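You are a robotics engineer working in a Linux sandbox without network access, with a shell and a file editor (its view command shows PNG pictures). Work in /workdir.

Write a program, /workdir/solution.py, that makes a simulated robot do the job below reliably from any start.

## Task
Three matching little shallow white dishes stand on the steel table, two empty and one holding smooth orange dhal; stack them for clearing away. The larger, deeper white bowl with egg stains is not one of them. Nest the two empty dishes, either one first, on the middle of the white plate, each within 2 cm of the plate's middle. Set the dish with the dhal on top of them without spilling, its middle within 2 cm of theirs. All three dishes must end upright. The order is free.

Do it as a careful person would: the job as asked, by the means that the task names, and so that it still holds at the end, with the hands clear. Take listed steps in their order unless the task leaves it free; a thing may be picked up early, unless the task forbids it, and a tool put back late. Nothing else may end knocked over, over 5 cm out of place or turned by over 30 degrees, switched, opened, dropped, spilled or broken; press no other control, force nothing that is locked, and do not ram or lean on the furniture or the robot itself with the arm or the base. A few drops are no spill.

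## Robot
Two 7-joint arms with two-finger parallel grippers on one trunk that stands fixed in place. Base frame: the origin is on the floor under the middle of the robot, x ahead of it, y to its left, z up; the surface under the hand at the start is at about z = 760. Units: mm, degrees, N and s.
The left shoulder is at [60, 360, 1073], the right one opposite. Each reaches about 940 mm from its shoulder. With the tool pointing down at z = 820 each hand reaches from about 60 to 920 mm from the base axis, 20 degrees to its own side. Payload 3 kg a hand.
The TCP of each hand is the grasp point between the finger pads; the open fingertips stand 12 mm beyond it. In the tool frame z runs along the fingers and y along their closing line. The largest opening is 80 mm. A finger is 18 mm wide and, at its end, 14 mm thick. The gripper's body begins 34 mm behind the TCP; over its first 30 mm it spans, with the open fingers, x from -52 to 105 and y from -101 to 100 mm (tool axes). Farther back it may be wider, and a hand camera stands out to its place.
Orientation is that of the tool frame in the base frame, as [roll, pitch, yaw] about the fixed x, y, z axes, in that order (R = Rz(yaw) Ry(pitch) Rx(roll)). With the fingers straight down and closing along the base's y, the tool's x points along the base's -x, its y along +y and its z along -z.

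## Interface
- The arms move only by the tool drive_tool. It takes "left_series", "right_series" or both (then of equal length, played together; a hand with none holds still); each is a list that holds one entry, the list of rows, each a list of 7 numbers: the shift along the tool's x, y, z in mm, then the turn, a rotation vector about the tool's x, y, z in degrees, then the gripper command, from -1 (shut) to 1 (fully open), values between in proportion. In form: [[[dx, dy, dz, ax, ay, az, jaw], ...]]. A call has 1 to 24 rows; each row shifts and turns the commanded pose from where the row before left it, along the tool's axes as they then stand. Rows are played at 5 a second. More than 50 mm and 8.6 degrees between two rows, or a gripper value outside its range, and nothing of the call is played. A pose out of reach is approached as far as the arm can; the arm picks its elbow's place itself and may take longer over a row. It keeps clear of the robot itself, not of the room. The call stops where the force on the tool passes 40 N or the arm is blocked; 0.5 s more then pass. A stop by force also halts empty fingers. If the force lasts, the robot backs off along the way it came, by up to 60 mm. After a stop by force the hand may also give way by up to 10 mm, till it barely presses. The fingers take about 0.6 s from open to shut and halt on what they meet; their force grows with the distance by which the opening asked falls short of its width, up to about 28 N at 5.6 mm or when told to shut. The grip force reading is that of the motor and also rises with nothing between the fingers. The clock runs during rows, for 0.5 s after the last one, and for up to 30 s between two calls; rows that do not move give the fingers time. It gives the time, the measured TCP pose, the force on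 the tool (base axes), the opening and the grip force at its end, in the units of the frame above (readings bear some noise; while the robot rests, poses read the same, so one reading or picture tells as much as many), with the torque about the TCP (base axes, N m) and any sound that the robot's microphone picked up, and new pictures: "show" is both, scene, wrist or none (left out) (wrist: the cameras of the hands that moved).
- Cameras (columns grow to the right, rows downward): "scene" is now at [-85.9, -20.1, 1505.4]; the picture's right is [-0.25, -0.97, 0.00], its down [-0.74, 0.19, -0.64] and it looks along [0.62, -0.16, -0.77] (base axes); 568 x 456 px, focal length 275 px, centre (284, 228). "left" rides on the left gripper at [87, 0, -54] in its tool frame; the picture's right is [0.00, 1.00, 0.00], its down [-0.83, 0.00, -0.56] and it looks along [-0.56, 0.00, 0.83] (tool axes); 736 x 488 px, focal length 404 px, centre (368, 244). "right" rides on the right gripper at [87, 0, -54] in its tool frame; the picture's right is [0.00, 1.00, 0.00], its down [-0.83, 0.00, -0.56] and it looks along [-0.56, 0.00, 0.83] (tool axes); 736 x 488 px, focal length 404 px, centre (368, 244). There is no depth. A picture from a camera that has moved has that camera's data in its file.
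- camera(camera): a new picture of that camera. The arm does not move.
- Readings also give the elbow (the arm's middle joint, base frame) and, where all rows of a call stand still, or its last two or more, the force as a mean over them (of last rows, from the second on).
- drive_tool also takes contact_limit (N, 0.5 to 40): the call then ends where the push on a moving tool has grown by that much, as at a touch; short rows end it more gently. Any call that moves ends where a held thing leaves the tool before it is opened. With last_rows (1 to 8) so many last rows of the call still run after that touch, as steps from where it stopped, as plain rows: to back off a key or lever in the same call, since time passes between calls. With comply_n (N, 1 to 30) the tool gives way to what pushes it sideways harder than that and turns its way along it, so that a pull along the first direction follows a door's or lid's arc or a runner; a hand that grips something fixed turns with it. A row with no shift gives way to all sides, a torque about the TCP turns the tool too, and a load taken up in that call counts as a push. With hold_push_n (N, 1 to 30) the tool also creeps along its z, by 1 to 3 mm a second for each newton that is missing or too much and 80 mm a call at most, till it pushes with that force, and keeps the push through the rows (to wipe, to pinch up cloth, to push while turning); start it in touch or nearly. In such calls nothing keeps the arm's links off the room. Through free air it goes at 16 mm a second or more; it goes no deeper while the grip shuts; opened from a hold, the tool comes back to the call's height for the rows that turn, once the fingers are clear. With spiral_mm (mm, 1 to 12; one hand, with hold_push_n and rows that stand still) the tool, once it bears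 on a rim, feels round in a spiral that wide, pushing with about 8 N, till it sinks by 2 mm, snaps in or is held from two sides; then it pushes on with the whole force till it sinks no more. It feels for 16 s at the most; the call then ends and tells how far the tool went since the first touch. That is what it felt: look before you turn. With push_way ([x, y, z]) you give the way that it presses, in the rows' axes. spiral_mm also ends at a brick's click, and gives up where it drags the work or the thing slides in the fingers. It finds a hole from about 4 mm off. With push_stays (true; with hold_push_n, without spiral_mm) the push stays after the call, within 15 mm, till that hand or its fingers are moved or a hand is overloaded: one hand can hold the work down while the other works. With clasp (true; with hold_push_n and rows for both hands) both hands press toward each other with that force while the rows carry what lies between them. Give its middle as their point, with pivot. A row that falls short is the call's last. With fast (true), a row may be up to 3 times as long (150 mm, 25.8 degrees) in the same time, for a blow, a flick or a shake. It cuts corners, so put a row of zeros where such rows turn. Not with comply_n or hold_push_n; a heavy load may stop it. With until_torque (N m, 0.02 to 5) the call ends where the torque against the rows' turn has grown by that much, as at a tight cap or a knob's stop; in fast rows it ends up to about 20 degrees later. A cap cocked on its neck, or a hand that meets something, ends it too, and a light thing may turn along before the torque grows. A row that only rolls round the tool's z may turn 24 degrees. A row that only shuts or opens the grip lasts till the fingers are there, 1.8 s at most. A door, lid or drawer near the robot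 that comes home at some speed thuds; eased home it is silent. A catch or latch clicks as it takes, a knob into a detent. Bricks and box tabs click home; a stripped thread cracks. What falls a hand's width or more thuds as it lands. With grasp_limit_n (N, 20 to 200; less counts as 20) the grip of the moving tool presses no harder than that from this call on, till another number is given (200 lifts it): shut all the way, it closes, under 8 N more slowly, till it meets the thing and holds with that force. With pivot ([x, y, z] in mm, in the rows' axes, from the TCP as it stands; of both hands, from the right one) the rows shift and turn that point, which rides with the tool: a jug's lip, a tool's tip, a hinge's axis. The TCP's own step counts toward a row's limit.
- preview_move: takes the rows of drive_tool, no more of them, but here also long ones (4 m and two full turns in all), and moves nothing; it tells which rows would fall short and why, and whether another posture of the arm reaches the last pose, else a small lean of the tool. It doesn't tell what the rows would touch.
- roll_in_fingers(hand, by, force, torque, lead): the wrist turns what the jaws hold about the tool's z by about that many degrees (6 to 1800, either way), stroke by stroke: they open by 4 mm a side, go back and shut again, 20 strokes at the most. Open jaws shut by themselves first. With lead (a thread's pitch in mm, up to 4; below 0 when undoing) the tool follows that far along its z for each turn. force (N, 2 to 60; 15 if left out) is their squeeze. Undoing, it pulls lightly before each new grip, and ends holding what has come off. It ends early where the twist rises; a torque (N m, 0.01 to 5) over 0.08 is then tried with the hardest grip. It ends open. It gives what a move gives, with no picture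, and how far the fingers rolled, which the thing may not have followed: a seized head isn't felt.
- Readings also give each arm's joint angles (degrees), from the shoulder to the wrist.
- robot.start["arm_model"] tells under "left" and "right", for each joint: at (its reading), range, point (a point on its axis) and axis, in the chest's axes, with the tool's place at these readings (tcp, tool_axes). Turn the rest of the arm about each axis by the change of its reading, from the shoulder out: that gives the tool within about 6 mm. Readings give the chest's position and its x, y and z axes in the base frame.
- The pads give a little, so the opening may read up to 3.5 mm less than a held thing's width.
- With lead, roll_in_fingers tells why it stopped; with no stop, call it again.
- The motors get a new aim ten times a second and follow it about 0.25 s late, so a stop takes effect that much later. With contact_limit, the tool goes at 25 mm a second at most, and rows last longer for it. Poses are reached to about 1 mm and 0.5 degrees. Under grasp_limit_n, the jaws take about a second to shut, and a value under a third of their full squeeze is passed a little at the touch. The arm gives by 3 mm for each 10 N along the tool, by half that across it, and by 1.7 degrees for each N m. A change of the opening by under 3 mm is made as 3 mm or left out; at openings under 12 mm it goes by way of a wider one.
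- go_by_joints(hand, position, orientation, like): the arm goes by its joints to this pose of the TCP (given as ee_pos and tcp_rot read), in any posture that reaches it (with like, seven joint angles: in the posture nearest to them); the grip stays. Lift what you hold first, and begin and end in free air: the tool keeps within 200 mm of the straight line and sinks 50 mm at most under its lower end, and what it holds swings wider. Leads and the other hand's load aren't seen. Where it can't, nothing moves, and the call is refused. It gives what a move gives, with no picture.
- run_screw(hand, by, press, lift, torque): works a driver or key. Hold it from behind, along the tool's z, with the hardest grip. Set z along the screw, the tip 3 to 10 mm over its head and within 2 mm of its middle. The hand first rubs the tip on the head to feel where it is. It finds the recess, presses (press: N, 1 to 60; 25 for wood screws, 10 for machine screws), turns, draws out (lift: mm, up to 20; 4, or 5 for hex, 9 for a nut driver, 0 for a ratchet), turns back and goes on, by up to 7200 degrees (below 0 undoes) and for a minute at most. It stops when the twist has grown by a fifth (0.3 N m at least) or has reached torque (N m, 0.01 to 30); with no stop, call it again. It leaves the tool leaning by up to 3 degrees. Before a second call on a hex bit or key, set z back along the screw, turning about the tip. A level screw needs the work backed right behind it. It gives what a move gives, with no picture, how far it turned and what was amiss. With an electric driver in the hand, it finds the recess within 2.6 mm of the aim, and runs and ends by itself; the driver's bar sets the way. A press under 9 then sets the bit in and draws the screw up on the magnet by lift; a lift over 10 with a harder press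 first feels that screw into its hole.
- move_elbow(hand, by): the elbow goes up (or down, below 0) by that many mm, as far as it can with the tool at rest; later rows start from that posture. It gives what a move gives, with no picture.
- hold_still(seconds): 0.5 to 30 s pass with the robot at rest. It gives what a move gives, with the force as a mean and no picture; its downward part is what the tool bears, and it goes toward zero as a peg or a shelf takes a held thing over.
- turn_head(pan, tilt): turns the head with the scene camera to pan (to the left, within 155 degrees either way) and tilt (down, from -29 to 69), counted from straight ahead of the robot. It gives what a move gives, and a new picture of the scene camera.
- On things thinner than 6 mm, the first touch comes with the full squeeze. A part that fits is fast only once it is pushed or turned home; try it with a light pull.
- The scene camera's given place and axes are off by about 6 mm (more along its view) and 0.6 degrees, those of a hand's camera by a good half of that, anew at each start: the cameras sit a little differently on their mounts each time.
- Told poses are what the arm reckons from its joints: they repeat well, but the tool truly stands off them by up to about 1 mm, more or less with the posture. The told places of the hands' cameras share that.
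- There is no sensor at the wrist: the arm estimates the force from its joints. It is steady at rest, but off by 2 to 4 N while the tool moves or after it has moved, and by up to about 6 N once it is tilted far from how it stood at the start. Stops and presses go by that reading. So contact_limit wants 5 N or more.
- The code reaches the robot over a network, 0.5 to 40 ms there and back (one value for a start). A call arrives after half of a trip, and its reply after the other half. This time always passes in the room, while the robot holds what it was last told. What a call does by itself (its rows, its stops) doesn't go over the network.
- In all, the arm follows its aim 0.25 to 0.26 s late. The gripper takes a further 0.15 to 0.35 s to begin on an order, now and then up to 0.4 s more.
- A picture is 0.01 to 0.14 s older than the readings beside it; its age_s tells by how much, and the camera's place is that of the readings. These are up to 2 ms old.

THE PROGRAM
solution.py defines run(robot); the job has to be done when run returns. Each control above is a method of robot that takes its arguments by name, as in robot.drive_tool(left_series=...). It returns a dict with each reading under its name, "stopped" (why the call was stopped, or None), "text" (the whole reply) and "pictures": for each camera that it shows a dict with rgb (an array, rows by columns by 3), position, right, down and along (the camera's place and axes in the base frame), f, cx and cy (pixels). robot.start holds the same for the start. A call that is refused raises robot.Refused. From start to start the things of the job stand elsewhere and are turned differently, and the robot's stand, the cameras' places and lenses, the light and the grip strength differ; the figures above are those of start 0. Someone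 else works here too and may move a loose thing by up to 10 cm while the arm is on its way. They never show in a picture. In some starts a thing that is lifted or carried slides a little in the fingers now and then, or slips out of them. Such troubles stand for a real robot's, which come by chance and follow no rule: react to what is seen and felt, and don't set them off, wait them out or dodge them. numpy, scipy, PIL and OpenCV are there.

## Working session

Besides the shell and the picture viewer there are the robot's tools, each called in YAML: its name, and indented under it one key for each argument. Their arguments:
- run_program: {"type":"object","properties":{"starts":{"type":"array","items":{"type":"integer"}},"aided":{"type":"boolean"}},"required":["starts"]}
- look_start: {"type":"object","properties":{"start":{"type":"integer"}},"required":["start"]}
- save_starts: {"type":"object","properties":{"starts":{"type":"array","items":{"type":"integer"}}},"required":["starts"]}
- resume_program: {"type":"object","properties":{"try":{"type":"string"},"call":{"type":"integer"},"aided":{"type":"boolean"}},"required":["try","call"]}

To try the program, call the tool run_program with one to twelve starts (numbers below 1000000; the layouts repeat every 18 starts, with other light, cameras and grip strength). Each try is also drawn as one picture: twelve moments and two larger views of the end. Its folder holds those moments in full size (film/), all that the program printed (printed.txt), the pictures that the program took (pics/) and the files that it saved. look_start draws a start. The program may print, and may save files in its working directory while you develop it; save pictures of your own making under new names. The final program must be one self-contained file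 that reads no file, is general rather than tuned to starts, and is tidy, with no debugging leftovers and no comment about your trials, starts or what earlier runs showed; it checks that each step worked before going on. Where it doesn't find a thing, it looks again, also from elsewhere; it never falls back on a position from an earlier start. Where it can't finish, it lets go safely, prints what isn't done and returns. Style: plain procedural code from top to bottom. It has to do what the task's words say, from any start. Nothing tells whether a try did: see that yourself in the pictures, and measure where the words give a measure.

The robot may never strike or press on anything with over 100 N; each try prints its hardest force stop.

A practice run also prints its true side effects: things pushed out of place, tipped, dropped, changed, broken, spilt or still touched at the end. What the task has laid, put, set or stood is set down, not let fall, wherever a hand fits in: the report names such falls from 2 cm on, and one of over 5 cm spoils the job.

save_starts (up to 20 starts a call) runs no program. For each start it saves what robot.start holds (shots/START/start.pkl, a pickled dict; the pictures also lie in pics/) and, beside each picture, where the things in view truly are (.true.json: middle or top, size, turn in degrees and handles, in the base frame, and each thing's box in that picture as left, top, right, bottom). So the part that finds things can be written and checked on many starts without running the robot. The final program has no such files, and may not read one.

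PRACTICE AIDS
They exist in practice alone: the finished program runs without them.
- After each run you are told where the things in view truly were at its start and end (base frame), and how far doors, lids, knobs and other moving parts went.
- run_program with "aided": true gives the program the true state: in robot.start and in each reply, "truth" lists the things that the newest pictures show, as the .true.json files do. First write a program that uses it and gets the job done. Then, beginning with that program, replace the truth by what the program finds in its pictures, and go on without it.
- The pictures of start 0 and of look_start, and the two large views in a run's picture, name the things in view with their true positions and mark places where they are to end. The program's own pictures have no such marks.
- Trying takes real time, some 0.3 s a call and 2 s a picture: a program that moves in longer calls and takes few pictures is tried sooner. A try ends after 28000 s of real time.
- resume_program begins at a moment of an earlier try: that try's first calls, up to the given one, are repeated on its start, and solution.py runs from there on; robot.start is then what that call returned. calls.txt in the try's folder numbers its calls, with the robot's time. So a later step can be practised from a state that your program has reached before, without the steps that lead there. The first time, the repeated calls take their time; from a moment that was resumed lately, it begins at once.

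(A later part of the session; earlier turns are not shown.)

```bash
                     if wanted(rim) and apart(rim["centre"], point) < 45]
            if found:
                return min(found, key=lambda rim: apart(rim["centre"], point)), view
        elif views:
            look_widely(bot, *views.pop(0))
        else:
            return None, None


# ---------------------------------------------------------------- planning

def pinch_pose(dish, angle, facing, lean):
    """The tool astride the dish's wall on the side at this angle; facing (1 or -1) picks the camera's side."""
    out = levelling(dish["normal"]).T @ heading(angle)
    z = -np.cos(np.radians(lean)) * dish["normal"] - np.sin(np.radians(lean)) * out
    x = facing * np.cross(out, -dish["normal"])
    place = dish["centre"] + LIP * dish["normal"] + DISH["radius"] * out + (GRIP_DEPTH - FINGERTIP) * z
    return place, np.c_[x, np.cross(z, x), z]


def hold_of(dish, place, axes):
    """The rim as it lies in the tool's frame."""
    return dict(centre=axes.T @ (dish["centre"] - place), normal=axes.T @ dish["normal"])


def carrying_pose(hold, centre, yaw):
    """The pose of the tool that holds the dish level with its rim's middle at centre."""
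    axes = levelling(FINGERS_DOWN @ hold["normal"]) @ FINGERS_DOWN
    axes = turn((yaw - bearing(-axes[:, 0])) * UP) @ axes
    return centre - axes @ hold["centre"], axes


def pose_cost(hand, place, axes, solid, clutter):
    """How awkward a pose is: for the arm, and for what stands around. Infinite where it can't be taken."""
    length, twist = stretch(hand, place, axes), abs(wrist_turn(hand, place, axes)[1])
    if length > LONGEST_ARM or twist > 150:
        return np.inf

    def in_hand(points, lowest):
        x, y, z = ((points - place) @ axes).T
        fingers = (np.abs(x) < 14) & (np.abs(y) < READY / 2 + 19) & (z < FINGERTIP + 3)
        body = (x > -57) & (x < 110) & (np.abs(y) < 106) & (z < lowest)
        return fingers, body

    if np.any(in_hand(solid, -30)) or place[2] - 34 * axes[2, 2] - 101 * abs(axes[2, 1]) < TABLE_Z + 8:
        return np.inf
    at_fingers = in_hand(clutter + 30 * UP, -30)[0].sum()
    under_body = in_hand(clutter + 100 * UP, -30)[1].sum()
    return ((max(length - 640, 0) / 30) ** 2 + (max(430 - length, 0) / 40) ** 2 + (max(twist - 90, 0) / 30) ** 2
            + min(at_fingers / 2, 6) + np.sqrt(under_body) / 3)


def way_there(dish, goal, plate, top_z, obstacles):
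    """The stops of the rim's middle: it stays as low as it can, and is high only at the plate."""
    start = dish["centre"]
    on_plate = [apart(end, plate["centre"]) < 125 for end in (start, goal)]
    over_z = top_z + LIP + PASS_OVER + DISH["height"]
    away = unit(at_height(start - goal, 0) + 1e-6)
    distance = apart(start, goal)
    if on_plate[0]:
        over_z = max(over_z, start[2] + NEST_STEP + 8, TABLE_Z + DISH["height"] + HIGH_CARRY)
        return [at_height(start, over_z), at_height(goal, over_z)]
    last_low = goal + away * min(distance, BESIDE_PLATE * on_plate[1])
    along = np.clip((obstacles - start) @ -away, 0, apart(start, last_low) + 20)
    in_way = (apart(obstacles, start - along[:, None] * away) < 47) & (apart(obstacles, start) > 50)
    low_z = max(TABLE_Z + DISH["height"] + (HIGH_CARRY if in_way.sum() > 5 else LOW_CARRY), start[2] + 12)
    stops = [at_height(start, low_z), at_height(last_low, low_z)]
    if on_plate[1]:
        over_z = max(over_z, TABLE_Z + DISH["height"] + PLATE["height"] + 14)
        stops += [at_height(goal + away * min(distance, BESIDE_PILE), over_z), at_height(goal, over_z)]
    return stops


def options_for(dish, goal, stops, solid, clutter):
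    """Ways to pinch the dish and to turn it on its way, the easiest first."""
    options = []
    for hand in SIDE:
        for lean, extra in ((0, 0), (8, 12), (15, 24)):
            for facing in (1, -1):
                hold = hold_of(dish, *pinch_pose(dish, 0, facing, DISH["flare"]))
                ends = {yaw: sum(pose_cost(hand, *carrying_pose(hold, centre, yaw), solid, clutter)
                                 for centre in (stops[1], goal)) / 2 for yaw in range(0, 360, 15)}
                for angle in range(0, 360, 15):
                    pinch = pinch_pose(dish, angle, facing, DISH["flare"] + lean)
                    cost = extra + pose_cost(hand, *pinch, solid, clutter)
                    swings = {yaw: abs(wrist_turn(hand, *carrying_pose(hold, goal, yaw))[0] - wrist_turn(hand, *pinch)[0])
                              for yaw in ends if cost + ends[yaw] < np.inf}
                    if swings:
                        yaw = min(swings, key=lambda yaw: ends[yaw] + (swings[yaw] / 50) ** 2)
                        options.append(dict(hand=hand, angle=angle, facing=facing, lean=DISH["flare"] + lean, yaw=yaw,
                                            hold=hold, cost=cost + ends[yaw] + (swings[yaw] / 50) ** 2))
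    return sorted(options, key=lambda option: option["cost"])


def can_follow(bot, hand, poses):
    """Asks the robot whether the arm can go through these poses from where it is."""
    way = []
    for start, goal in zip([pose(bot, hand)] + poses, poses):
        way += path(hand, start, goal, 400, most_turn=50)
    reply = bot["robot"].preview_move(**{hand + "_series": [rows_through(bot, hand, way[:24])]})
    return "would fall short" not in reply["text"]


def plan_move(bot, dish, goal, top_z, clutter):
    """Chooses the hand, its hold and the way for taking the dish to goal; None if neither hand can."""
    others = [old for old in bot["sightings"] if old["kind"] is DISH and apart(old["centre"], dish["centre"]) > 20]
    walls = [shell(DISH, other) for other in others]
    solid = np.vstack([shell(PLATE, bot["plate"])] + walls)
    loose = [wall for wall, other in zip(walls, others) if apart(other["centre"], goal) > 45]
    obstacles = np.vstack([clutter] + loose + [shell(PLATE, bot["plate"])] * int(apart(goal, bot["plate"]["centre"]) > 125))
    stops = way_there(dish, goal, bot["plate"], top_z, obstacles)
    for option in options_for(dish, goal, stops, solid, clutter)[:25]:
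        hand = option["hand"]
        place, axes = pinch_pose(dish, option["angle"], option["facing"], option["lean"])
        poses = [(at_height(place, TRAVEL_Z), axes), (place, axes)]
        poses += [carrying_pose(option["hold"], centre, option["yaw"]) for centre in stops[1:] + [goal]]
        park(bot, OTHER[hand])
        if can_follow(bot, hand, poses):
            return dict(option, stops=stops, goal=goal, top_z=top_z)
    return None


def free_spots(bot, dish, clutter):
    """Bare places between the things of the job where a dish can stand, those easy for both hands first."""
    region = cv2.convexHull(np.array(bot["trodden"], np.float32)[:, :2])
    dishes = [old["centre"] for old in bot["sightings"] if old["kind"] is DISH]
    spots = []
    for distance in (165, 200, 240):
        for angle in range(0, 360, 15):
            spot = at_height(bot["plate"]["centre"] + distance * heading(angle), TABLE_Z + DISH["height"])
            if (cv2.pointPolygonTest(region, (float(spot[0]), float(spot[1])), True) > -30
                    and np.sum(apart(clutter, spot) < 60) < 4 and all(apart(spot, other) > 115 for other in dishes)):
                spots.append(spot)
    return sorted(spots, key=lambda spot: max(max(apart(spot, shoulder(hand)) for hand in SIDE), 780)
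                  + 0.3 * apart(spot, dish["centre"]))


# ---------------------------------------------------------------- handling a dish

def pinch_dish(bot, plan, dish):
    """Comes down astride the dish's wall, watching it on the way, and shuts the jaws."""
    hand = plan["hand"]
    place, axes = pinch_pose(dish, plan["angle"], plan["facing"], plan["lean"])
    if not travel(bot, hand, (at_height(place, TRAVEL_Z), axes), READY):
        raise Setback("the hand could not get above the dish")
    on_table = abs(dish["centre"][2] - TABLE_Z - DISH["height"]) < 4 and tilt_of(dish["normal"]) < 4
    for gap in (65, 27):
        if not move(bot, hand, (place - gap * unit(axes[:, 2] - UP), axes), 20):
            raise Setback("the hand could not get down to the dish")
        rim = fit_rim([look(bot, hand)], DISH, dish["centre"], dish["normal"], 3, 3)
        if rim["match"] < 0.7 or np.linalg.norm(rim["centre"] - dish["centre"]) > 8:
            raise Setback("the dish is no longer where it was")
        dish = dict(rim, centre=at_height(rim["centre"], TABLE_Z + DISH["height"]), normal=UP) if on_table else rim
        place, axes = pinch_pose(dish, plan["angle"], plan["facing"], plan["lean"])
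    move(bot, hand, (place, axes), 5, contact_limit=8)
    if np.linalg.norm(pose(bot, hand)[0] - place) > 4:
        raise Setback("the fingers met something before they were astride the wall")
    set_jaws(bot, hand, SHUT)
    if not 0.8 < bot["now"][hand + "_width"] < 9:
        let_go(bot, hand)
        raise Setback("the jaws did not shut on the dish's wall")
    bot["load"] = dict(hand=hand, hold=hold_of(dish, *pose(bot, hand)), origin=dish["centre"])


def let_go(bot, hand):
    set_jaws(bot, hand, LET_GO if bot["now"][hand + "_width"] < 9 else READY + 10)
    bot["load"] = None
    place, axes = pose(bot, hand)
    move(bot, hand, (place - 28 * axes[:, 2], axes), 8)
    rise(bot, hand)


def held_rim(bot):
    place, axes = pose(bot, bot["load"]["hand"])
    return dict(centre=place + axes @ bot["load"]["hold"]["centre"], normal=axes @ bot["load"]["hold"]["normal"])


def check_grip(bot):
    hand = bot["load"]["hand"]
    if bot["now"][hand + "_width"] < 0.8 or "left the tool" in str(bot["now"]["stopped"]):
        remember(bot, DISH, [dict(held_rim(bot), dhal=bot["load"]["dhal"])])
        bot["now"] = bot["robot"].hold_still(seconds=1.0)
        let_go(bot, hand)
        raise Setback("the dish slipped out of the fingers")


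def check_hold(bot):
    """Measures how the dish lies in the fingers; gives the picture with the dish masked, and the grip's depth."""
    check_grip(bot)
    hand, hold = bot["load"]["hand"], bot["load"]["hold"]
    cam = look(bot, hand)
    place, axes = pose(bot, hand)
    rim = fit_rim([cam], DISH, **held_rim(bot), height_play=10, tilt_play=10)
    if rim["match"] < 0.85:
        outward = -np.sign(hold["centre"][1])
        guesses = []
        for slide in range(-3, 19, 3):
            for droop in range(-10, 35, 5):
                swing = turn([-outward * (DISH["flare"] - droop), 0, 0])
                centre = [0, 0, FINGERTIP - GRIP_DEPTH + slide] + swing @ [0, -outward * DISH["radius"], LIP]
                guesses.append(rate_rim([cam], DISH, place + axes @ centre, axes @ swing @ -UP, 2.5))
        for guess in sorted(guesses, key=lambda guess: -guess["match"])[:6]:
            rim = max(rim, fit_rim([cam], DISH, guess["centre"], guess["normal"], 10, 10), key=lambda rim: rim["match"])
    hold = hold_of(rim, place, axes)
    ring = hold["centre"] + LIP * hold["normal"] + DISH["radius"] * unit(np.cross(np.cross(hold["normal"], -hold["centre"]), hold["normal"]))
    if rim["match"] < 0.65 or abs(ring[1]) > 6:
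        raise Setback("the dish in the fingers could not be made out")
    bot["load"]["hold"] = hold
    hide(cam, shell(DISH, rim, 2))
    return cam, FINGERTIP - ring[2]


def carry(bot, centre, yaw=None, step=18.0, **options):
    """Takes the held dish, level, to where its rim's middle is at centre; tells whether it got there."""
    hand, hold = bot["load"]["hand"], bot["load"]["hold"]
    yaw = bearing(-pose(bot, hand)[1][:, 0]) if yaw is None else yaw
    arrived = move(bot, hand, carrying_pose(hold, centre, yaw), step, hold["centre"], **options)
    check_grip(bot)
    return arrived


def set_down(bot, centre):
    """Lowers the held dish until it stands with its rim near centre; tells whether it does."""
    carry(bot, centre + 6 * UP, step=5, contact_limit=7)
    for _ in range(2):
        carry(bot, centre - 2.5 * UP, step=1.5, contact_limit=5)
        if held_rim(bot)["centre"][2] < centre[2] + 3:
            break
    return held_rim(bot)["centre"][2] < centre[2] + 6


def put_back(bot):
    """Stands the held dish on the table below it or, if that is the plate's place, where it came from."""
    spot = held_rim(bot)["centre"]
    if apart(spot, bot["plate"]["centre"]) < BESIDE_PLATE - 10 or spot[2] > TABLE_Z + DISH["height"] + LOW_CARRY + 8:
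        high = max(spot[2], bot["load"]["clear_z"])
        carry(bot, at_height(spot, high))
        spot = bot["load"]["origin"]
        carry(bot, at_height(spot, high))
    else:
        spot = at_height(spot, TABLE_Z + DISH["height"])
    set_down(bot, spot)
    remember(bot, DISH, [dict(held_rim(bot), dhal=bot["load"]["dhal"])])
    let_go(bot, bot["load"]["hand"])


def plate_has_moved(bot, hand):
    """Has the idle hand look at the plate, and notes its new place if it clearly stands elsewhere."""
    cam = look(bot, hand)
    plates = [rim for rim in standing_rims([cam], PLATE, bot["plate"]["centre"], 140, 0.6, 0.6) if is_china(cam, PLATE, rim)]
    if plates and min(apart(rim["centre"], bot["plate"]["centre"]) for rim in plates) > 25:
        remember(bot, PLATE, plates[:1])
        bot["plate"] = plates[0]
        return True
    return False


def seat_below(cam, goal, level):
    """Where the next dish has to go, as the picture from above the plate shows it."""
    if level == 1:
        kind, height = PLATE, TABLE_Z + PLATE["height"]
    else:
        kind, height = DISH, seat_height(level - 1)
    rims = [fit_rim([cam], kind, at_height(goal, height), height_play=1.5, tilt_play=1)]
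    rims = [rim for rim in rims if rim["match"] > 0.65 and rim["seen"] > 0.2]
    rims = rims or standing_rims([cam], kind, at_height(goal, height), 130, 0.7, 0.25)
    if not rims:
        raise Setback("the place for the dish could not be made out")
    return at_height(rims[0]["centre"], goal[2])


def move_dish(bot, plan, dish, level):
    """Takes the dish to the plan's goal: to this level on the plate or, at level 0, to a spot on the table."""
    hand, stops, goal = plan["hand"], plan["stops"], plan["goal"]
    pinch_dish(bot, plan, dish)
    bot["load"].update(dhal=dish["dhal"], clear_z=max(stop[2] for stop in stops))
    bot["sightings"] = [old for old in bot["sightings"] if old["kind"] is PLATE or apart(old["centre"], dish["centre"]) > 20]
    place, axes = pose(bot, hand)
    if not move(bot, hand, (place + (stops[0][2] - dish["centre"][2]) * UP, axes), 6):
        check_grip(bot)
        raise Setback("the dish could not be lifted")
    for stop in stops[1:]:
        _, depth = check_hold(bot)
        if stop[2] <= stops[0][2] + 1 or stop is stops[2 % len(stops)]:
            if depth < GRIP_DEPTH - 7:
                raise Setback("the dish slid in the fingers")
        if level and stop is stops[2 % len(stops)] and plate_has_moved(bot, OTHER[hand]):
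            raise Setback("the plate is no longer where it was")
        if abs(held_rim(bot)["centre"][2] - stop[2]) > 5 and stop is stops[-1]:
            carry(bot, at_height(held_rim(bot)["centre"], stop[2]))
        if not carry(bot, stop, plan["yaw"]):
            raise Setback("the dish could not be carried on")
    for _ in range(3):
        cam, _ = check_hold(bot)
        goal = seat_below(cam, goal, level) if level else goal
        if apart(held_rim(bot)["centre"], goal) < 6:
            break
        carry(bot, at_height(held_rim(bot)["centre"], stops[-1][2]))
        carry(bot, at_height(goal, stops[-1][2]))
    else:
        raise Setback("the dish could not be brought over its place")
    if not set_down(bot, goal):
        raise Setback("the dish did not go down into its place")
    remember(bot, DISH, [dict(held_rim(bot), dhal=dish["dhal"])])
    let_go(bot, hand)


# ---------------------------------------------------------------- the job

def read_pile(plate, dishes):
    """How many dishes stand as they should on the plate, the top one of them, and those that stand amiss."""
    count, top, amiss = 0, None, []
    for dish in dishes:
        distance, z = apart(dish["centre"], plate["centre"]), dish["centre"][2]
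        level = int(np.clip(round((z - seat_height(1)) / NEST_STEP) + 1, 1, 3))
        if (distance < 12 and tilt_of(dish["normal"]) < 6 and abs(z - seat_height(level)) < 6
                and dish["dhal"] == (level == 3)):
            count, top = level, dish
        elif distance < 125:
            amiss.append(dish)
    return count, top, amiss


def one_round(bot):
    """Looks at the plate and moves the dish that is due; tells whether the pile was found complete."""
    known = bot["plate"]
    if known:
        remember(bot, PLATE, [known])
    plate, view = search(bot, PLATE, lambda rim: True,
                         lambda rim: apart(rim["centre"], known["centre"]) if known else -rim["match"])
    if plate is None:
        raise LookupError("the plate was not found")
    bot["plate"] = plate
    bot["trodden"].append(plate["centre"])
    count, top, amiss = read_pile(plate, view["dishes"])
    bot["count"] = count
    if count == 3:
        return True
    clutter = view["clutter"]
    if amiss:
        dish = max(amiss, key=lambda rim: rim["centre"][2])
    else:
        dish, dish_view = search(bot, DISH, lambda rim: rim["dhal"] == (count == 2) and apart(rim["centre"], plate["centre"]) > 100,
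                                 lambda rim: apart(rim["centre"], plate["centre"]) + 1000 * (rim.get("match", 1) < 0.85))
        if dish is None:
            raise LookupError("the next dish was not found")
        clutter = np.vstack([clutter, dish_view["clutter"]])
    bot["trodden"] += [dish["centre"]] + [old["centre"] for old in bot["sightings"] if old["kind"] is DISH and old.get("match", 0) > 0.9]
    top_z = max([plate["centre"][2]] + [rim["centre"][2] + 45 * np.sin(np.radians(tilt_of(rim["normal"])))
                                        for rim in amiss + [top] if rim is not None and rim is not dish])
    alone = len(amiss) == 1 and (top is not None or dish["centre"][2] < seat_height(1) + 12)
    if (not amiss or alone) and dish["dhal"] == (count == 2):
        goal = at_height((top or plate)["centre"], seat_height(count + 1))
        plan = plan_move(bot, dish, goal, top_z, clutter)
        if plan:
            move_dish(bot, plan, dish, count + 1)
            return False
    for spot in free_spots(bot, dish, clutter)[:8]:
        plan = plan_move(bot, dish, spot, top_z, clutter)
        if plan:
            move_dish(bot, plan, dish, 0)
            return False
    raise Setback("no hand can take the dish")


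def free_hands(bot):
    """Stands a dish that is still held down safely and lifts both hands clear."""
    try:
        if bot["load"]:
            put_back(bot)
    except Setback as setback:
        print("While putting the dish back:", setback)
    for hand in SIDE:
        rise(bot, hand)


def run(robot):
    bot = dict(robot=robot, now=robot.start, opening={hand: OPEN for hand in SIDE}, offset={},
               sightings=[], trodden=[], plate=None, load=None, count=0)
    for hand in SIDE:
        pic = robot.start["pictures"][hand]
        bot["offset"][hand] = camera_offset(pic)
        note_sightings(bot, prepare(pic, bot["offset"][hand], *pose(bot, hand), OPEN))
    for _ in range(ROUNDS):
        try:
            if one_round(bot):
                break
        except (Setback, robot.Refused) as setback:
            print("Looking again:", setback)
            free_hands(bot)
        except LookupError as missing:
            print("Giving up:", missing)
            break
    for hand in SIDE:
        park(bot, hand)
    if bot["count"] == 3:
        print("Done: the three dishes are stacked on the plate, the dhal on top.")
    else:
        print(f"Not done: {bot['count']} of the three dishes were seen standing as they should on the plate.")
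E
cat > dev.py <<'E'


# ======== development logging only ========
import time as _time, pickle as _pickle
np.set_printoptions(precision=1, suppress=True, linewidth=160)
_n = [0]
def _r(rim):
    return f"{rim['centre']}/{tilt_of(rim['normal']):.0f} m{rim.get('match',0):.2f} s{rim.get('seen',0):.2f}{' dhal' if rim.get('dhal') else ''}"
def _wrap(name, fn):
    old = globals()[name]
    globals()[name] = lambda *a, **k: fn(old, *a, **k)
def _look(old, bot, hand):
    cam = old(bot, hand); _n[0] += 1
    _pickle.dump(dict(pic={k: cam[k] for k in ('rgb','position','right','down','along','f','cx','cy')}, pose=pose(bot, hand), width=bot['now'][hand+'_width'], hand=hand, truth=bot['now'].get('truth')), open(f'{_n[0]:03d}.pkl', 'wb')) if SAVE else 0
    return cam
def _close(old, bot, point, *a):
    t = _time.process_time(); v = old(bot, point, *a)
    print(f"t{bot['now']['time_s']} #{_n[0]} close {point[:2].round()} P", [_r(r) for r in v['plates']], 'D', [_r(r) for r in v['dishes']], f'cpu{_time.process_time()-t:.1f}')
    return v
def _note(old, bot, cam):
    old(bot, cam); print(f'#{_n[0]} wide', [('P' if s['kind'] is PLATE else 'D') + f"{s['centre'][:2].round()}{s.get('match',0):.2f}" for s in bot['sightings']])
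def _plan(old, bot, dish, goal, *a):
    t = _time.process_time(); p = old(bot, dish, goal, *a)
    print('plan', p and ({k: p[k] for k in ('hand','angle','facing','lean','yaw')}, round(float(p['cost']),1), [int(s[2]-795) for s in p['stops']]), goal, f'cpu{_time.process_time()-t:.1f}')
    return p
def _hold(old, bot):
    cam, d = old(bot); h = bot['load']['hand']
    print(f"  #{_n[0]} hold {_r(held_rim(bot))[:-12]} depth {d:.1f} w{bot['now'][h+'_width']}")
    return cam, d
def _fit(old, cams, kind, *a, **k):
    r = old(cams, kind, *a, **k); _last[0] = r; return r
_last = [None]
def _seat(old, cam, goal, level):
    try: return old(cam, goal, level)
    finally: print('  seat', _r(_last[0]), 'expected', goal)
def _set(old, bot, c):
    ok = old(bot, c); h = bot['load']['hand']
    print('  set', ok, held_rim(bot)['centre'] - c, 'F', bot['now'][h+'_contact_force'], str(bot['now']['stopped'])[:20]); return ok
def _play(old, bot, hand, poses, **k):
    ok = old(bot, hand, poses, **k)
    if not ok and 'as much as was asked' not in str(bot['now']['stopped']):
        print('  !play', hand, pose(bot, hand)[0], 'goal', poses[-1][0], bot['now']['stopped'], bot['now'][hand+'_joint angles'], [l for l in bot['now']['text'].split('\n') if 'short' in l or 'note' in l])
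    return ok
def _can(old, bot, hand, poses):
    ok = old(bot, hand, poses)
    if not ok: print('  !preview', hand)
    return ok
for _a, _b in dict(look=_look, look_closely=_close, note_sightings=_note, plan_move=_plan, check_hold=_hold, fit_rim=_fit, seat_below=_seat, set_down=_set, play=_play, can_follow=_can).items():
    _wrap(_a, _b)
SAVE = 1
E
cat main.py dev.py > solution.py; python3 -c "
import main as m,truth,numpy as np
O=np.array([m.camera_offset(truth.start(s)['pictures'][h]) for s in range(54) for h in m.SIDE]); print(O.mean(0),O.std(0),abs(O).max(0))
# check that the slide guesses start at the nominal hold
d=dict(centre=np.array([600.,0,795]),normal=m.UP)
for f in (1,-1):
    p,R=m.pinch_pose(d,170,f,14); h=m.hold_of(d,p,R); print(np.linalg.det(R),h)
    o=-np.sign(h['centre'][1]); sw=m.turn([-o*14,0,0]); print([0,0,-3]+sw@[0,-o*43.6,1.5],sw@-m.UP)
"
```

```text
[ 0.29590058  0.04953889 -0.51170033] [1.57356446 1.85011681 3.94543421] [ 4.54047042  4.40656893 11.33594632]
1.0 {'centre': array([ 7.94383373e-15, -4.19420108e+01,  9.00323824e+00]), 'normal': array([ 0.        , -0.2419219 , -0.97029573])}
[  0.         -41.94201082   9.00323824] [ 0.         -0.2419219  -0.97029573]
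1.0 {'centre': array([-7.94383373e-15,  4.19420108e+01,  9.00323824e+00]), 'normal': array([ 0.        ,  0.2419219 , -0.97029573])}
[ 0.         41.94201082  9.00323824] [ 0.          0.2419219  -0.97029573]
```

```bash
cd /workdir && wc -l main.py dev.py && cat main.py | sed -n 1,420p
```

```text
  919 main.py
   50 dev.py
  969 total
"""Stacks the three little dishes on the plate, the one with the dhal on top.

The dishes are wider than the jaws, so each is pinched by its wall. Rims are found as circles of known size
in the pictures of the hand cameras. Every round looks at the plate, moves one dish and looks again.
Lengths are in mm, angles in degrees, places in the base frame. A rim is a dict with its centre and normal.
"""
import cv2
import numpy as np
from scipy.ndimage import map_coordinates
from scipy.spatial.transform import Rotation

UP = np.array([0.0, 0.0, 1.0])
TABLE_Z = 760.0

# Rims: radius and height of the middle of the lip, and how far the wall under it leans from upright.
DISH = dict(radius=43.6, height=35.0, flare=14.0)
PLATE = dict(radius=83.0, height=18.5, flare=75.0)
LIP = 1.5
PLATE_FLOOR = 6.0
NEST_STEP = 20.0

SIDE = {"left": 1, "right": -1}
OTHER = {"left": "right", "right": "left"}
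FINGERS_DOWN = np.diag([-1.0, 1.0, -1.0])
CAMERA_IN_TOOL = np.array([87.0, 0.0, -54.0])
CAMERA_LEAN = 34.0
FINGERTIP = 12.0
LONGEST_ARM = 712.0
TRAVEL_Z = 940.0

GRIP_DEPTH = 15.0
OPEN, READY, LET_GO, SHUT = 80.0, 22.0, 15.0, 0.0
LOW_CARRY, HIGH_CARRY, PASS_OVER = 16.0, 44.0, 9.0
BESIDE_PLATE, BESIDE_PILE = 145.0, 102.0
ROUNDS = 14


class Setback(Exception):
    """A step did not work; the round ends and the next one looks afresh."""


# ---------------------------------------------------------------- geometry

def unit(v):
    return v / np.linalg.norm(v, axis=-1, keepdims=True)


def apart(a, b):
    return np.linalg.norm((np.asarray(a) - b)[..., :2], axis=-1)


def at_height(point, z):
    return np.array([point[0], point[1], z])


def heading(angle):
    return np.array([np.cos(np.radians(angle)), np.sin(np.radians(angle)), 0.0])


def bearing(way):
    return np.degrees(np.arctan2(way[1], way[0]))


def turn(vector):
    return Rotation.from_rotvec(vector, degrees=True).as_matrix()


def turn_vector(matrix):
    return Rotation.from_matrix(matrix).as_rotvec(degrees=True)


def tilt_of(normal):
    return np.degrees(np.arccos(np.clip(normal[2], -1, 1)))


def levelling(normal):
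    """The smallest rotation that sets this normal upright."""
    return turn(unit(np.cross(normal, UP) + 1e-12) * tilt_of(normal))


def spokes(normal, count):
    first = unit(np.cross([0.0, 1.0, 0.0], normal))
    angles = np.arange(count) * 2 * np.pi / count
    return np.outer(np.cos(angles), first) + np.outer(np.sin(angles), np.cross(normal, first))


def tipped(normal, tilt):
    return unit(normal + tilt @ spokes(normal, 4)[:2])


def shell(kind, rim, margin=0.0):
    """Points on the outside of a dish or plate: its rim, its belly and its foot."""
    out = spokes(rim["normal"], 32)
    rings = ((0, 0), (3, 18), (19, 35)) if kind is DISH else ((0, 0), (30, 18))
    return np.vstack([rim["centre"] + (kind["radius"] + LIP + margin - narrower) * out
                      - (lower + (margin if lower else -margin - LIP)) * rim["normal"] for narrower, lower in rings])


def seat_height(level):
    """Height of the rim of the first, second or third dish on the plate."""
    return TABLE_Z + PLATE_FLOOR + DISH["height"] + NEST_STEP * (level - 1)


# ---------------------------------------------------------------- pictures

def project(cam, points):
    d = points - cam["position"]
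    depth = np.maximum(d @ cam["along"], 1.0)
    return np.stack([cam["cx"] + cam["f"] * (d @ cam["right"]) / depth,
                     cam["cy"] + cam["f"] * (d @ cam["down"]) / depth], axis=-1)


def back_project(cam, pixels, origin, normal):
    rays = cam["along"] + ((pixels[:, :1] - cam["cx"]) * cam["right"]
                           + (pixels[:, 1:] - cam["cy"]) * cam["down"]) / cam["f"]
    length = ((origin - cam["position"]) @ normal) / np.minimum(rays @ normal, -1e-3)
    return cam["position"] + rays * length[:, None]


def sample(image, pixels, mode="constant"):
    return map_coordinates(image, [pixels[..., 1], pixels[..., 0]], order=1, mode=mode)


def brightness(pic):
    return cv2.GaussianBlur(np.log(pic["rgb"].astype(np.float32).mean(axis=2) + 10), (0, 0), 0.9)


def camera_offset(pic):
    """How far a hand camera sits off its told place (right, down, along).

    With the jaws wide open, the corner where each black pad meets its grey carrier has a known place.
    """
    aside, below, ahead = 50.5, 38.0, 83.4
    light = brightness(pic)
    middle = np.array([pic["cx"], pic["cy"]])
    shifts = np.stack(np.meshgrid(np.arange(-55.0, 56), np.arange(-55.0, 56)), axis=-1)
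    corners = []
    for side in (-1, 1):
        guess = middle + pic["f"] / ahead * np.array([side * aside, below])
        score = 0
        for start, way in (((0, 0), (-34, -56)), ((-4, 0), (-30, 45))):
            across = 2 * unit(np.array([abs(way[1]) * side, -way[0] * np.sign(way[1])], float))
            for t in np.linspace(0.15, 0.8, 10):
                at = guess + shifts + (np.array(start) + t * np.array(way)) * [side, 1]
                step = sample(light, at + across, "nearest") - sample(light, at - across, "nearest")
                score = score + np.minimum(step, 1.2)
        corners.append(guess + shifts.reshape(-1, 2)[cv2.GaussianBlur(score, (0, 0), 1.2).argmax()])
    depth = pic["f"] * 2 * aside / (corners[1][0] - corners[0][0])
    between = ((corners[0] + corners[1]) / 2 - middle) * depth / pic["f"]
    return np.array([-between[0], below - between[1], ahead - depth])


def hide(cam, points):
    """Leaves what lies behind these points out of all further reading of the picture."""
    if np.min((points - cam["position"]) @ cam["along"]) > 5:
        cv2.fillConvexPoly(cam["free"], cv2.convexHull(np.round(project(cam, points)).astype(np.int32)), 0)


def prepare(pic, offset, place, axes, width):
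    """A hand camera's picture with its corrected place, its gradients and the fingers masked."""
    cam = dict(pic, **{key: np.array(pic[key], float) for key in ("position", "right", "down", "along")})
    cam["position"] += offset @ np.array([cam["right"], cam["down"], cam["along"]])
    light = brightness(pic)
    cam["gx"] = cv2.Sobel(light, cv2.CV_32F, 1, 0) / 8
    cam["gy"] = cv2.Sobel(light, cv2.CV_32F, 0, 1) / 8
    cam["free"] = np.pad(np.ones(np.array(light.shape) - 6, np.uint8), 3)
    for side in (-1, 1):
        for part in (((13, -1, 16), (-8, -1, 17)), ((-6, 8, 19), (-34, 10, 36))):
            box = [(x, side * (width / 2 + y), z) for z, *ys in part for y in ys for x in (-11, 11)]
            hide(cam, place + np.array(box) @ axes.T)
    return cam


def edge_points(cam, least):
    """The pixels on edges of at least this steepness, and the edges' directions."""
    gx, gy = (np.clip(cam[key] / least * 100, -30000, 30000).astype(np.int16) for key in ("gx", "gy"))
    rows, cols = np.nonzero(cv2.Canny(gx, gy, 100, 200, L2gradient=True) * cam["free"])
    return np.c_[cols, rows].astype(float), unit(np.c_[-cam["gy"][rows, cols], cam["gx"][rows, cols]])


# ---------------------------------------------------------------- finding rims

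def outline(cam, kind, centre, normal):
    """Pixels of a rim's sharp edge, the directions that lead off the lip there, and the pixels per mm."""
    out = spokes(normal, 96)
    ring = centre + kind["radius"] * out
    tangent = np.cross(normal, out)
    flare = np.radians(kind["flare"])
    wall = -np.cos(flare) * normal - np.sin(flare) * out
    off = unit(np.cross(tangent, ring - cam["position"]))
    off *= np.where(np.sum(off * wall, axis=1) < 0, 1, -1)[:, None]
    pixels = project(cam, ring + LIP * off)
    across = unit(project(cam, ring + LIP * off + tangent) - pixels + 1e-9)[:, ::-1] * [1, -1]
    across *= np.sign(np.sum(across * (pixels - project(cam, ring)), axis=1))[:, None]
    return pixels, across, cam["f"] / np.maximum((ring - cam["position"]) @ cam["along"], 1.0)


def nearest_edges(cam, pixels, across, window):
    """For each pixel, how far across the best edge within the window lies, and its steepness."""
    steps = np.linspace(-1, 1, 41)
    offsets = window[:, None] * steps
    at = pixels[:, None] + offsets[..., None] * across[:, None]
    gx, gy = sample(cam["gx"], at), sample(cam["gy"], at)
    fall = -(gx * across[:, :1] + gy * across[:, 1:])
    skew = np.abs(gx * across[:, 1:] - gy * across[:, :1])
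    strength = np.maximum(np.maximum(fall, -0.6 * fall) - skew, 0) * sample(cam["free"], at)
    best = (np.sqrt(strength) * (1 - 0.5 * steps ** 2)).argmax(axis=1)
    rows = np.arange(len(pixels))
    return offsets[rows, best], strength[rows, best] * (np.abs(steps[best]) < 1)


def rate_rim(cams, kind, centre, normal, within=0.8):
    """The rim, with the part of it that is in view (seen) and the part of that which lies on edges (match)."""
    seen = hits = 0
    for cam in cams:
        pixels, across, scale = outline(cam, kind, centre, normal)
        visible = sample(cam["free"], pixels) > 0
        miss, strength = nearest_edges(cam, pixels, across, np.maximum(2 * within * scale, 2.5))
        close = np.abs(miss) < np.maximum(within * scale, 1.0)
        hits += np.mean(visible * close * np.clip(strength / 0.012, 0, 1))
        seen += visible.mean()
    return dict(centre=centre, normal=normal, seen=seen / len(cams), match=hits / max(seen, 0.05))


def fit_rim(cams, kind, centre, normal=UP, height_play=3.0, tilt_play=2.0):
    """Draws a rim onto the edges of the pictures; the plays tell how unsure its height and tilt are."""
    play = np.array([30, 30, height_play, np.radians(tilt_play), np.radians(tilt_play)])
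    change = np.zeros(5)

    def drawn(cam, by):
        return outline(cam, kind, centre + by[:3], tipped(normal, by[3:]))

    for window in (5, 3, 2, 1.5, 1, 1):
        rows, misses = [np.diag(1 / play)], [-change / play]
        for cam in cams:
            pixels, across, scale = drawn(cam, change)
            miss, strength = nearest_edges(cam, pixels, across, np.maximum(window * scale, 1.5))
            slopes = np.array([np.sum((drawn(cam, change + step)[0] - pixels) * across, axis=1) / step.sum()
                               for step in np.diag([0.05, 0.05, 0.05, 0.001, 0.001])]).T
            steady = np.abs(slopes[:, :3]).max(axis=1) < 3 * scale
            trust = steady * np.minimum(strength / 0.02, 1) / (1 + (miss / np.maximum(0.4 * window * scale, 0.7)) ** 2)
            weight = np.sqrt(trust) / np.maximum(scale, 1.5)
            rows.append(slopes * weight[:, None])
            misses.append(miss * weight)
        change = change + np.linalg.lstsq(np.vstack(rows), np.concatenate(misses), rcond=None)[0]
    return rate_rim(cams, kind, centre + change[:3], tipped(normal, change[3:]), 0.8 if kind is DISH else 1.3)


def vote(cam, edges, kind, origin, normal, span, count):
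    """Likely middles of rims in a plane, within span of its origin, as (strength, centre, normal)."""
    pixels, way = edges
    points = back_project(cam, pixels, origin, normal)
    steps = back_project(cam, pixels + way, origin, normal) - points
    length = np.minimum(np.linalg.norm(steps, axis=1), 5)
    inward = unit(np.cross(steps, normal) + 1e-9) * (kind["radius"] + LIP)
    axes = spokes(normal, 4)[:2]
    cells = np.floor(((np.vstack([points + inward, points - inward]) - origin) @ axes.T + span) / 2).astype(int)
    inside = np.all((cells >= 0) & (cells < span), axis=1)
    grid = np.bincount(cells[inside] @ [span, 1], np.tile(length, 2)[inside], span * span)
    grid = grid.reshape(span, span).astype(np.float32)
    blur = kind["radius"] / 30
    grid = cv2.GaussianBlur(grid, (0, 0), blur) - cv2.GaussianBlur(grid, (0, 0), 4 * blur)
    peaks = np.argwhere((grid == cv2.dilate(grid, np.ones((7, 7)))) & (grid > 0))
    peaks = peaks[np.argsort(-grid[tuple(peaks.T)])[:count]]
    return [(grid[tuple(peak)], origin + (2 * peak + 1 - span) @ axes, normal) for peak in peaks]


def colours(cam, centre, normal, radii):
    pixels = project(cam, np.vstack([centre + radius * spokes(normal, 40) for radius in radii]))
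    pixels = np.round(pixels[sample(cam["free"], pixels) > 0]).astype(int)
    return cam["rgb"][pixels[:, 1], pixels[:, 0]].astype(float) + 1


def is_china(cam, kind, rim):
    """Whether the inside of the rim is evenly white but for dhal; notes in the rim whether there is dhal."""
    radii = np.linspace(0.2 if kind is DISH else 0.65, 0.9, 8) * kind["radius"]
    inside = colours(cam, rim["centre"], rim["normal"], radii)
    around = colours(cam, rim["centre"], UP, kind["radius"] + np.array([30, 55, 80, 105]))
    if len(inside) < 30 or len(around) < 10:
        return False
    red, green, blue = inside.T
    orange = (blue < 0.55 * red) & (green > 0.5 * red) & (green < red)
    pale = inside.min(axis=1) > 0.65 * inside.max(axis=1)
    rim["dhal"] = bool(orange.mean() > 0.15)
    if pale.mean() < 0.1 or np.mean(pale | orange) < 0.8:
        return False
    dark, usual, light = np.percentile(inside[pale].mean(axis=1), [10, 50, 90])
    return dark > 0.45 * light and usual > 0.85 * np.percentile(around.mean(axis=1), 30)


def distinct(cam, rims):
    """Of rims that lie over each other in the picture, keeps the best."""
    kept = []
    for rim in sorted(rims, key=lambda rim: -rim["match"]):
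        rays = unit(np.array([other["centre"] for other in kept + [rim]]) - cam["position"])
        if np.all(np.linalg.norm(rays[:-1] - rays[-1], axis=1) * np.linalg.norm(rim["centre"] - cam["position"]) > 35):
            kept.append(rim)
    return kept


def standing_rims(cams, kind, around, span, least=0.7, in_view=0.5):
    """Level rims of this kind at the height of around and within span of it, the best first."""
    guesses = vote(cams[0], edge_points(cams[0], 0.01), kind, around, UP, span, 3 + span // 80)
    rims = [fit_rim(cams, kind, centre) for _, centre, _ in guesses]
    return distinct(cams[0], [rim for rim in rims if rim["match"] > least and rim["seen"] > in_view
                              and abs(rim["centre"][2] - around[2]) < 9 and tilt_of(rim["normal"]) < 8])


def dishes_near(cams, around):
    """The dishes that two pictures show near a place, however high or askew they stand."""
    lowest, highest = TABLE_Z + DISH["height"] - 7, seat_height(3) + 18
    edges = edge_points(cams[0], 0.01)
    normals = [UP] + [turn(tilt * heading(way)) @ UP for tilt in (13, 26) for way in range(0, 360, 45)]
    guesses = []
    for normal in normals:
        spare = 2 * tilt_of(normal)
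        for z in np.arange(lowest + 7 - spare, highest + spare, 13):
            guesses += [guess for guess in vote(cams[0], edges, DISH, at_height(around, z), normal, 150, 4)
                        if lowest - 5 < guess[1][2] < highest + 5]
    tried, rims = [], []
    for _, centre, normal in sorted(guesses, key=lambda guess: -guess[0]):
        if len(tried) == 24:
            break
        if sum(np.linalg.norm(centre - other) < 30 for other in tried) >= 4:
            continue
        tried.append(centre)
        rim = fit_rim(cams[:1], DISH, centre, normal, 15, 15)
        if rim["match"] > 0.6:
            rim = fit_rim(cams, DISH, rim["centre"], rim["normal"], 15, 15)
            if rim["match"] > 0.75 and rim["seen"] > 0.5 and lowest < rim["centre"][2] < highest:
                rims.append(rim)
    return [rim for rim in distinct(cams[0], rims) if is_china(cams[0], DISH, rim)]


# ---------------------------------------------------------------- moving the arms

def pose(bot, hand):
    rotation = Rotation.from_euler("xyz", bot["now"][hand + "_tcp_rot"], degrees=True)
    return np.array(bot["now"][hand + "_ee_pos"], float), rotation.as_matrix()


def shoulder(hand):
    return np.array([60.0, 360.0 * SIDE[hand], 1073.0])


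def stretch(hand, place, axes):
    """The least distance from shoulder to wrist with the tool in this pose."""
    way = place - 207 * axes[:, 2] - shoulder(hand)
    along = way @ axes[:, 2]
    return np.hypot(along, np.linalg.norm(way - along * axes[:, 2]) - 88)


def wrist_turn(hand, place, axes):
    """The tool's yaw, and how far that leaves the last joint from the middle of its range."""
    middle = bearing(place - shoulder(hand)) - 45 * SIDE[hand]
    off = (bearing(-axes[:, 0]) - middle + 180) % 360 - 180
    return middle + off, off


def path(hand, start, goal, step, pivot=np.zeros(3), most_turn=7.0):
    """Poses from start to goal; the pivot (tool frame) goes straight and the wrist turns within its range."""
    yaws = [wrist_turn(hand, *end)[0] for end in (start, goal)]
    leans = [turn_vector(turn(-yaw * UP) @ axes @ FINGERS_DOWN) for yaw, (_, axes) in zip(yaws, (start, goal))]
    points = [place + axes @ pivot for place, axes in (start, goal)]
    angle = np.hypot(yaws[1] - yaws[0], np.linalg.norm(leans[1] - leans[0]))
    length = np.linalg.norm(points[1] - points[0]) + np.radians(angle) * np.linalg.norm(pivot)
    count = int(np.ceil(max(length / step, angle / most_turn, 1)))
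    poses = []
    for t in np.arange(1, count + 1) / count:
        axes = turn(((1 - t) * yaws[0] + t * yaws[1]) * UP) @ turn((1 - t) * leans[0] + t * leans[1]) @ FINGERS_DOWN
        poses.append(((1 - t) * points[0] + t * points[1] - axes @ pivot, axes))
    return poses


def rows_through(bot, hand, poses):
    rows = []
    for (place, axes), (next_place, next_axes) in zip([pose(bot, hand)] + poses, poses):
        row = [*axes.T @ (next_place - place), *turn_vector(axes.T @ next_axes), bot["opening"][hand] / 40 - 1]
        rows.append([float(value) for value in row])
    return rows


def play(bot, hand, poses, **options):
    """Drives the tool through the poses; tells whether it got to the last one unhindered."""
    for first in range(0, len(poses), 24):
        rows = rows_through(bot, hand, poses[first:first + 24])
        bot["now"] = bot["robot"].drive_tool(**{hand + "_series": [rows]}, **options)
        place, axes = pose(bot, hand)
        goal_place, goal_axes = poses[first + len(rows) - 1]
        if (bot["now"]["stopped"] or np.linalg.norm(place - goal_place) > 6
                or np.linalg.norm(turn_vector(axes.T @ goal_axes)) > 4):
            return False
    return True


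def move(bot, hand, goal, step=35.0, pivot=np.zeros(3), **options):
    return play(bot, hand, path(hand, pose(bot, hand), goal, step, pivot), **options)


def set_jaws(bot, hand, opening):
    bot["opening"][hand] = opening
    bot["now"] = bot["robot"].drive_tool(**{hand + "_series": [[[0, 0, 0, 0, 0, 0, opening / 40 - 1]] * 3]})


def rise(bot, hand):
    place, axes = pose(bot, hand)
    if place[2] < TRAVEL_Z - 10:
        move(bot, hand, (at_height(place, TRAVEL_Z), axes), 25)


def travel(bot, hand, goal, opening=OPEN):
    """Takes the empty hand to a pose well above the table."""
    rise(bot, hand)
    bot["opening"][hand] = opening
    if move(bot, hand, goal):
        return True
    try:
        angles = Rotation.from_matrix(goal[1]).as_euler("xyz", degrees=True)
        bot["now"] = bot["robot"].go_by_joints(hand=hand, position=goal[0].tolist(), orientation=angles.tolist(),
                                               like=bot["robot"].start[hand + "_joint angles"])
```

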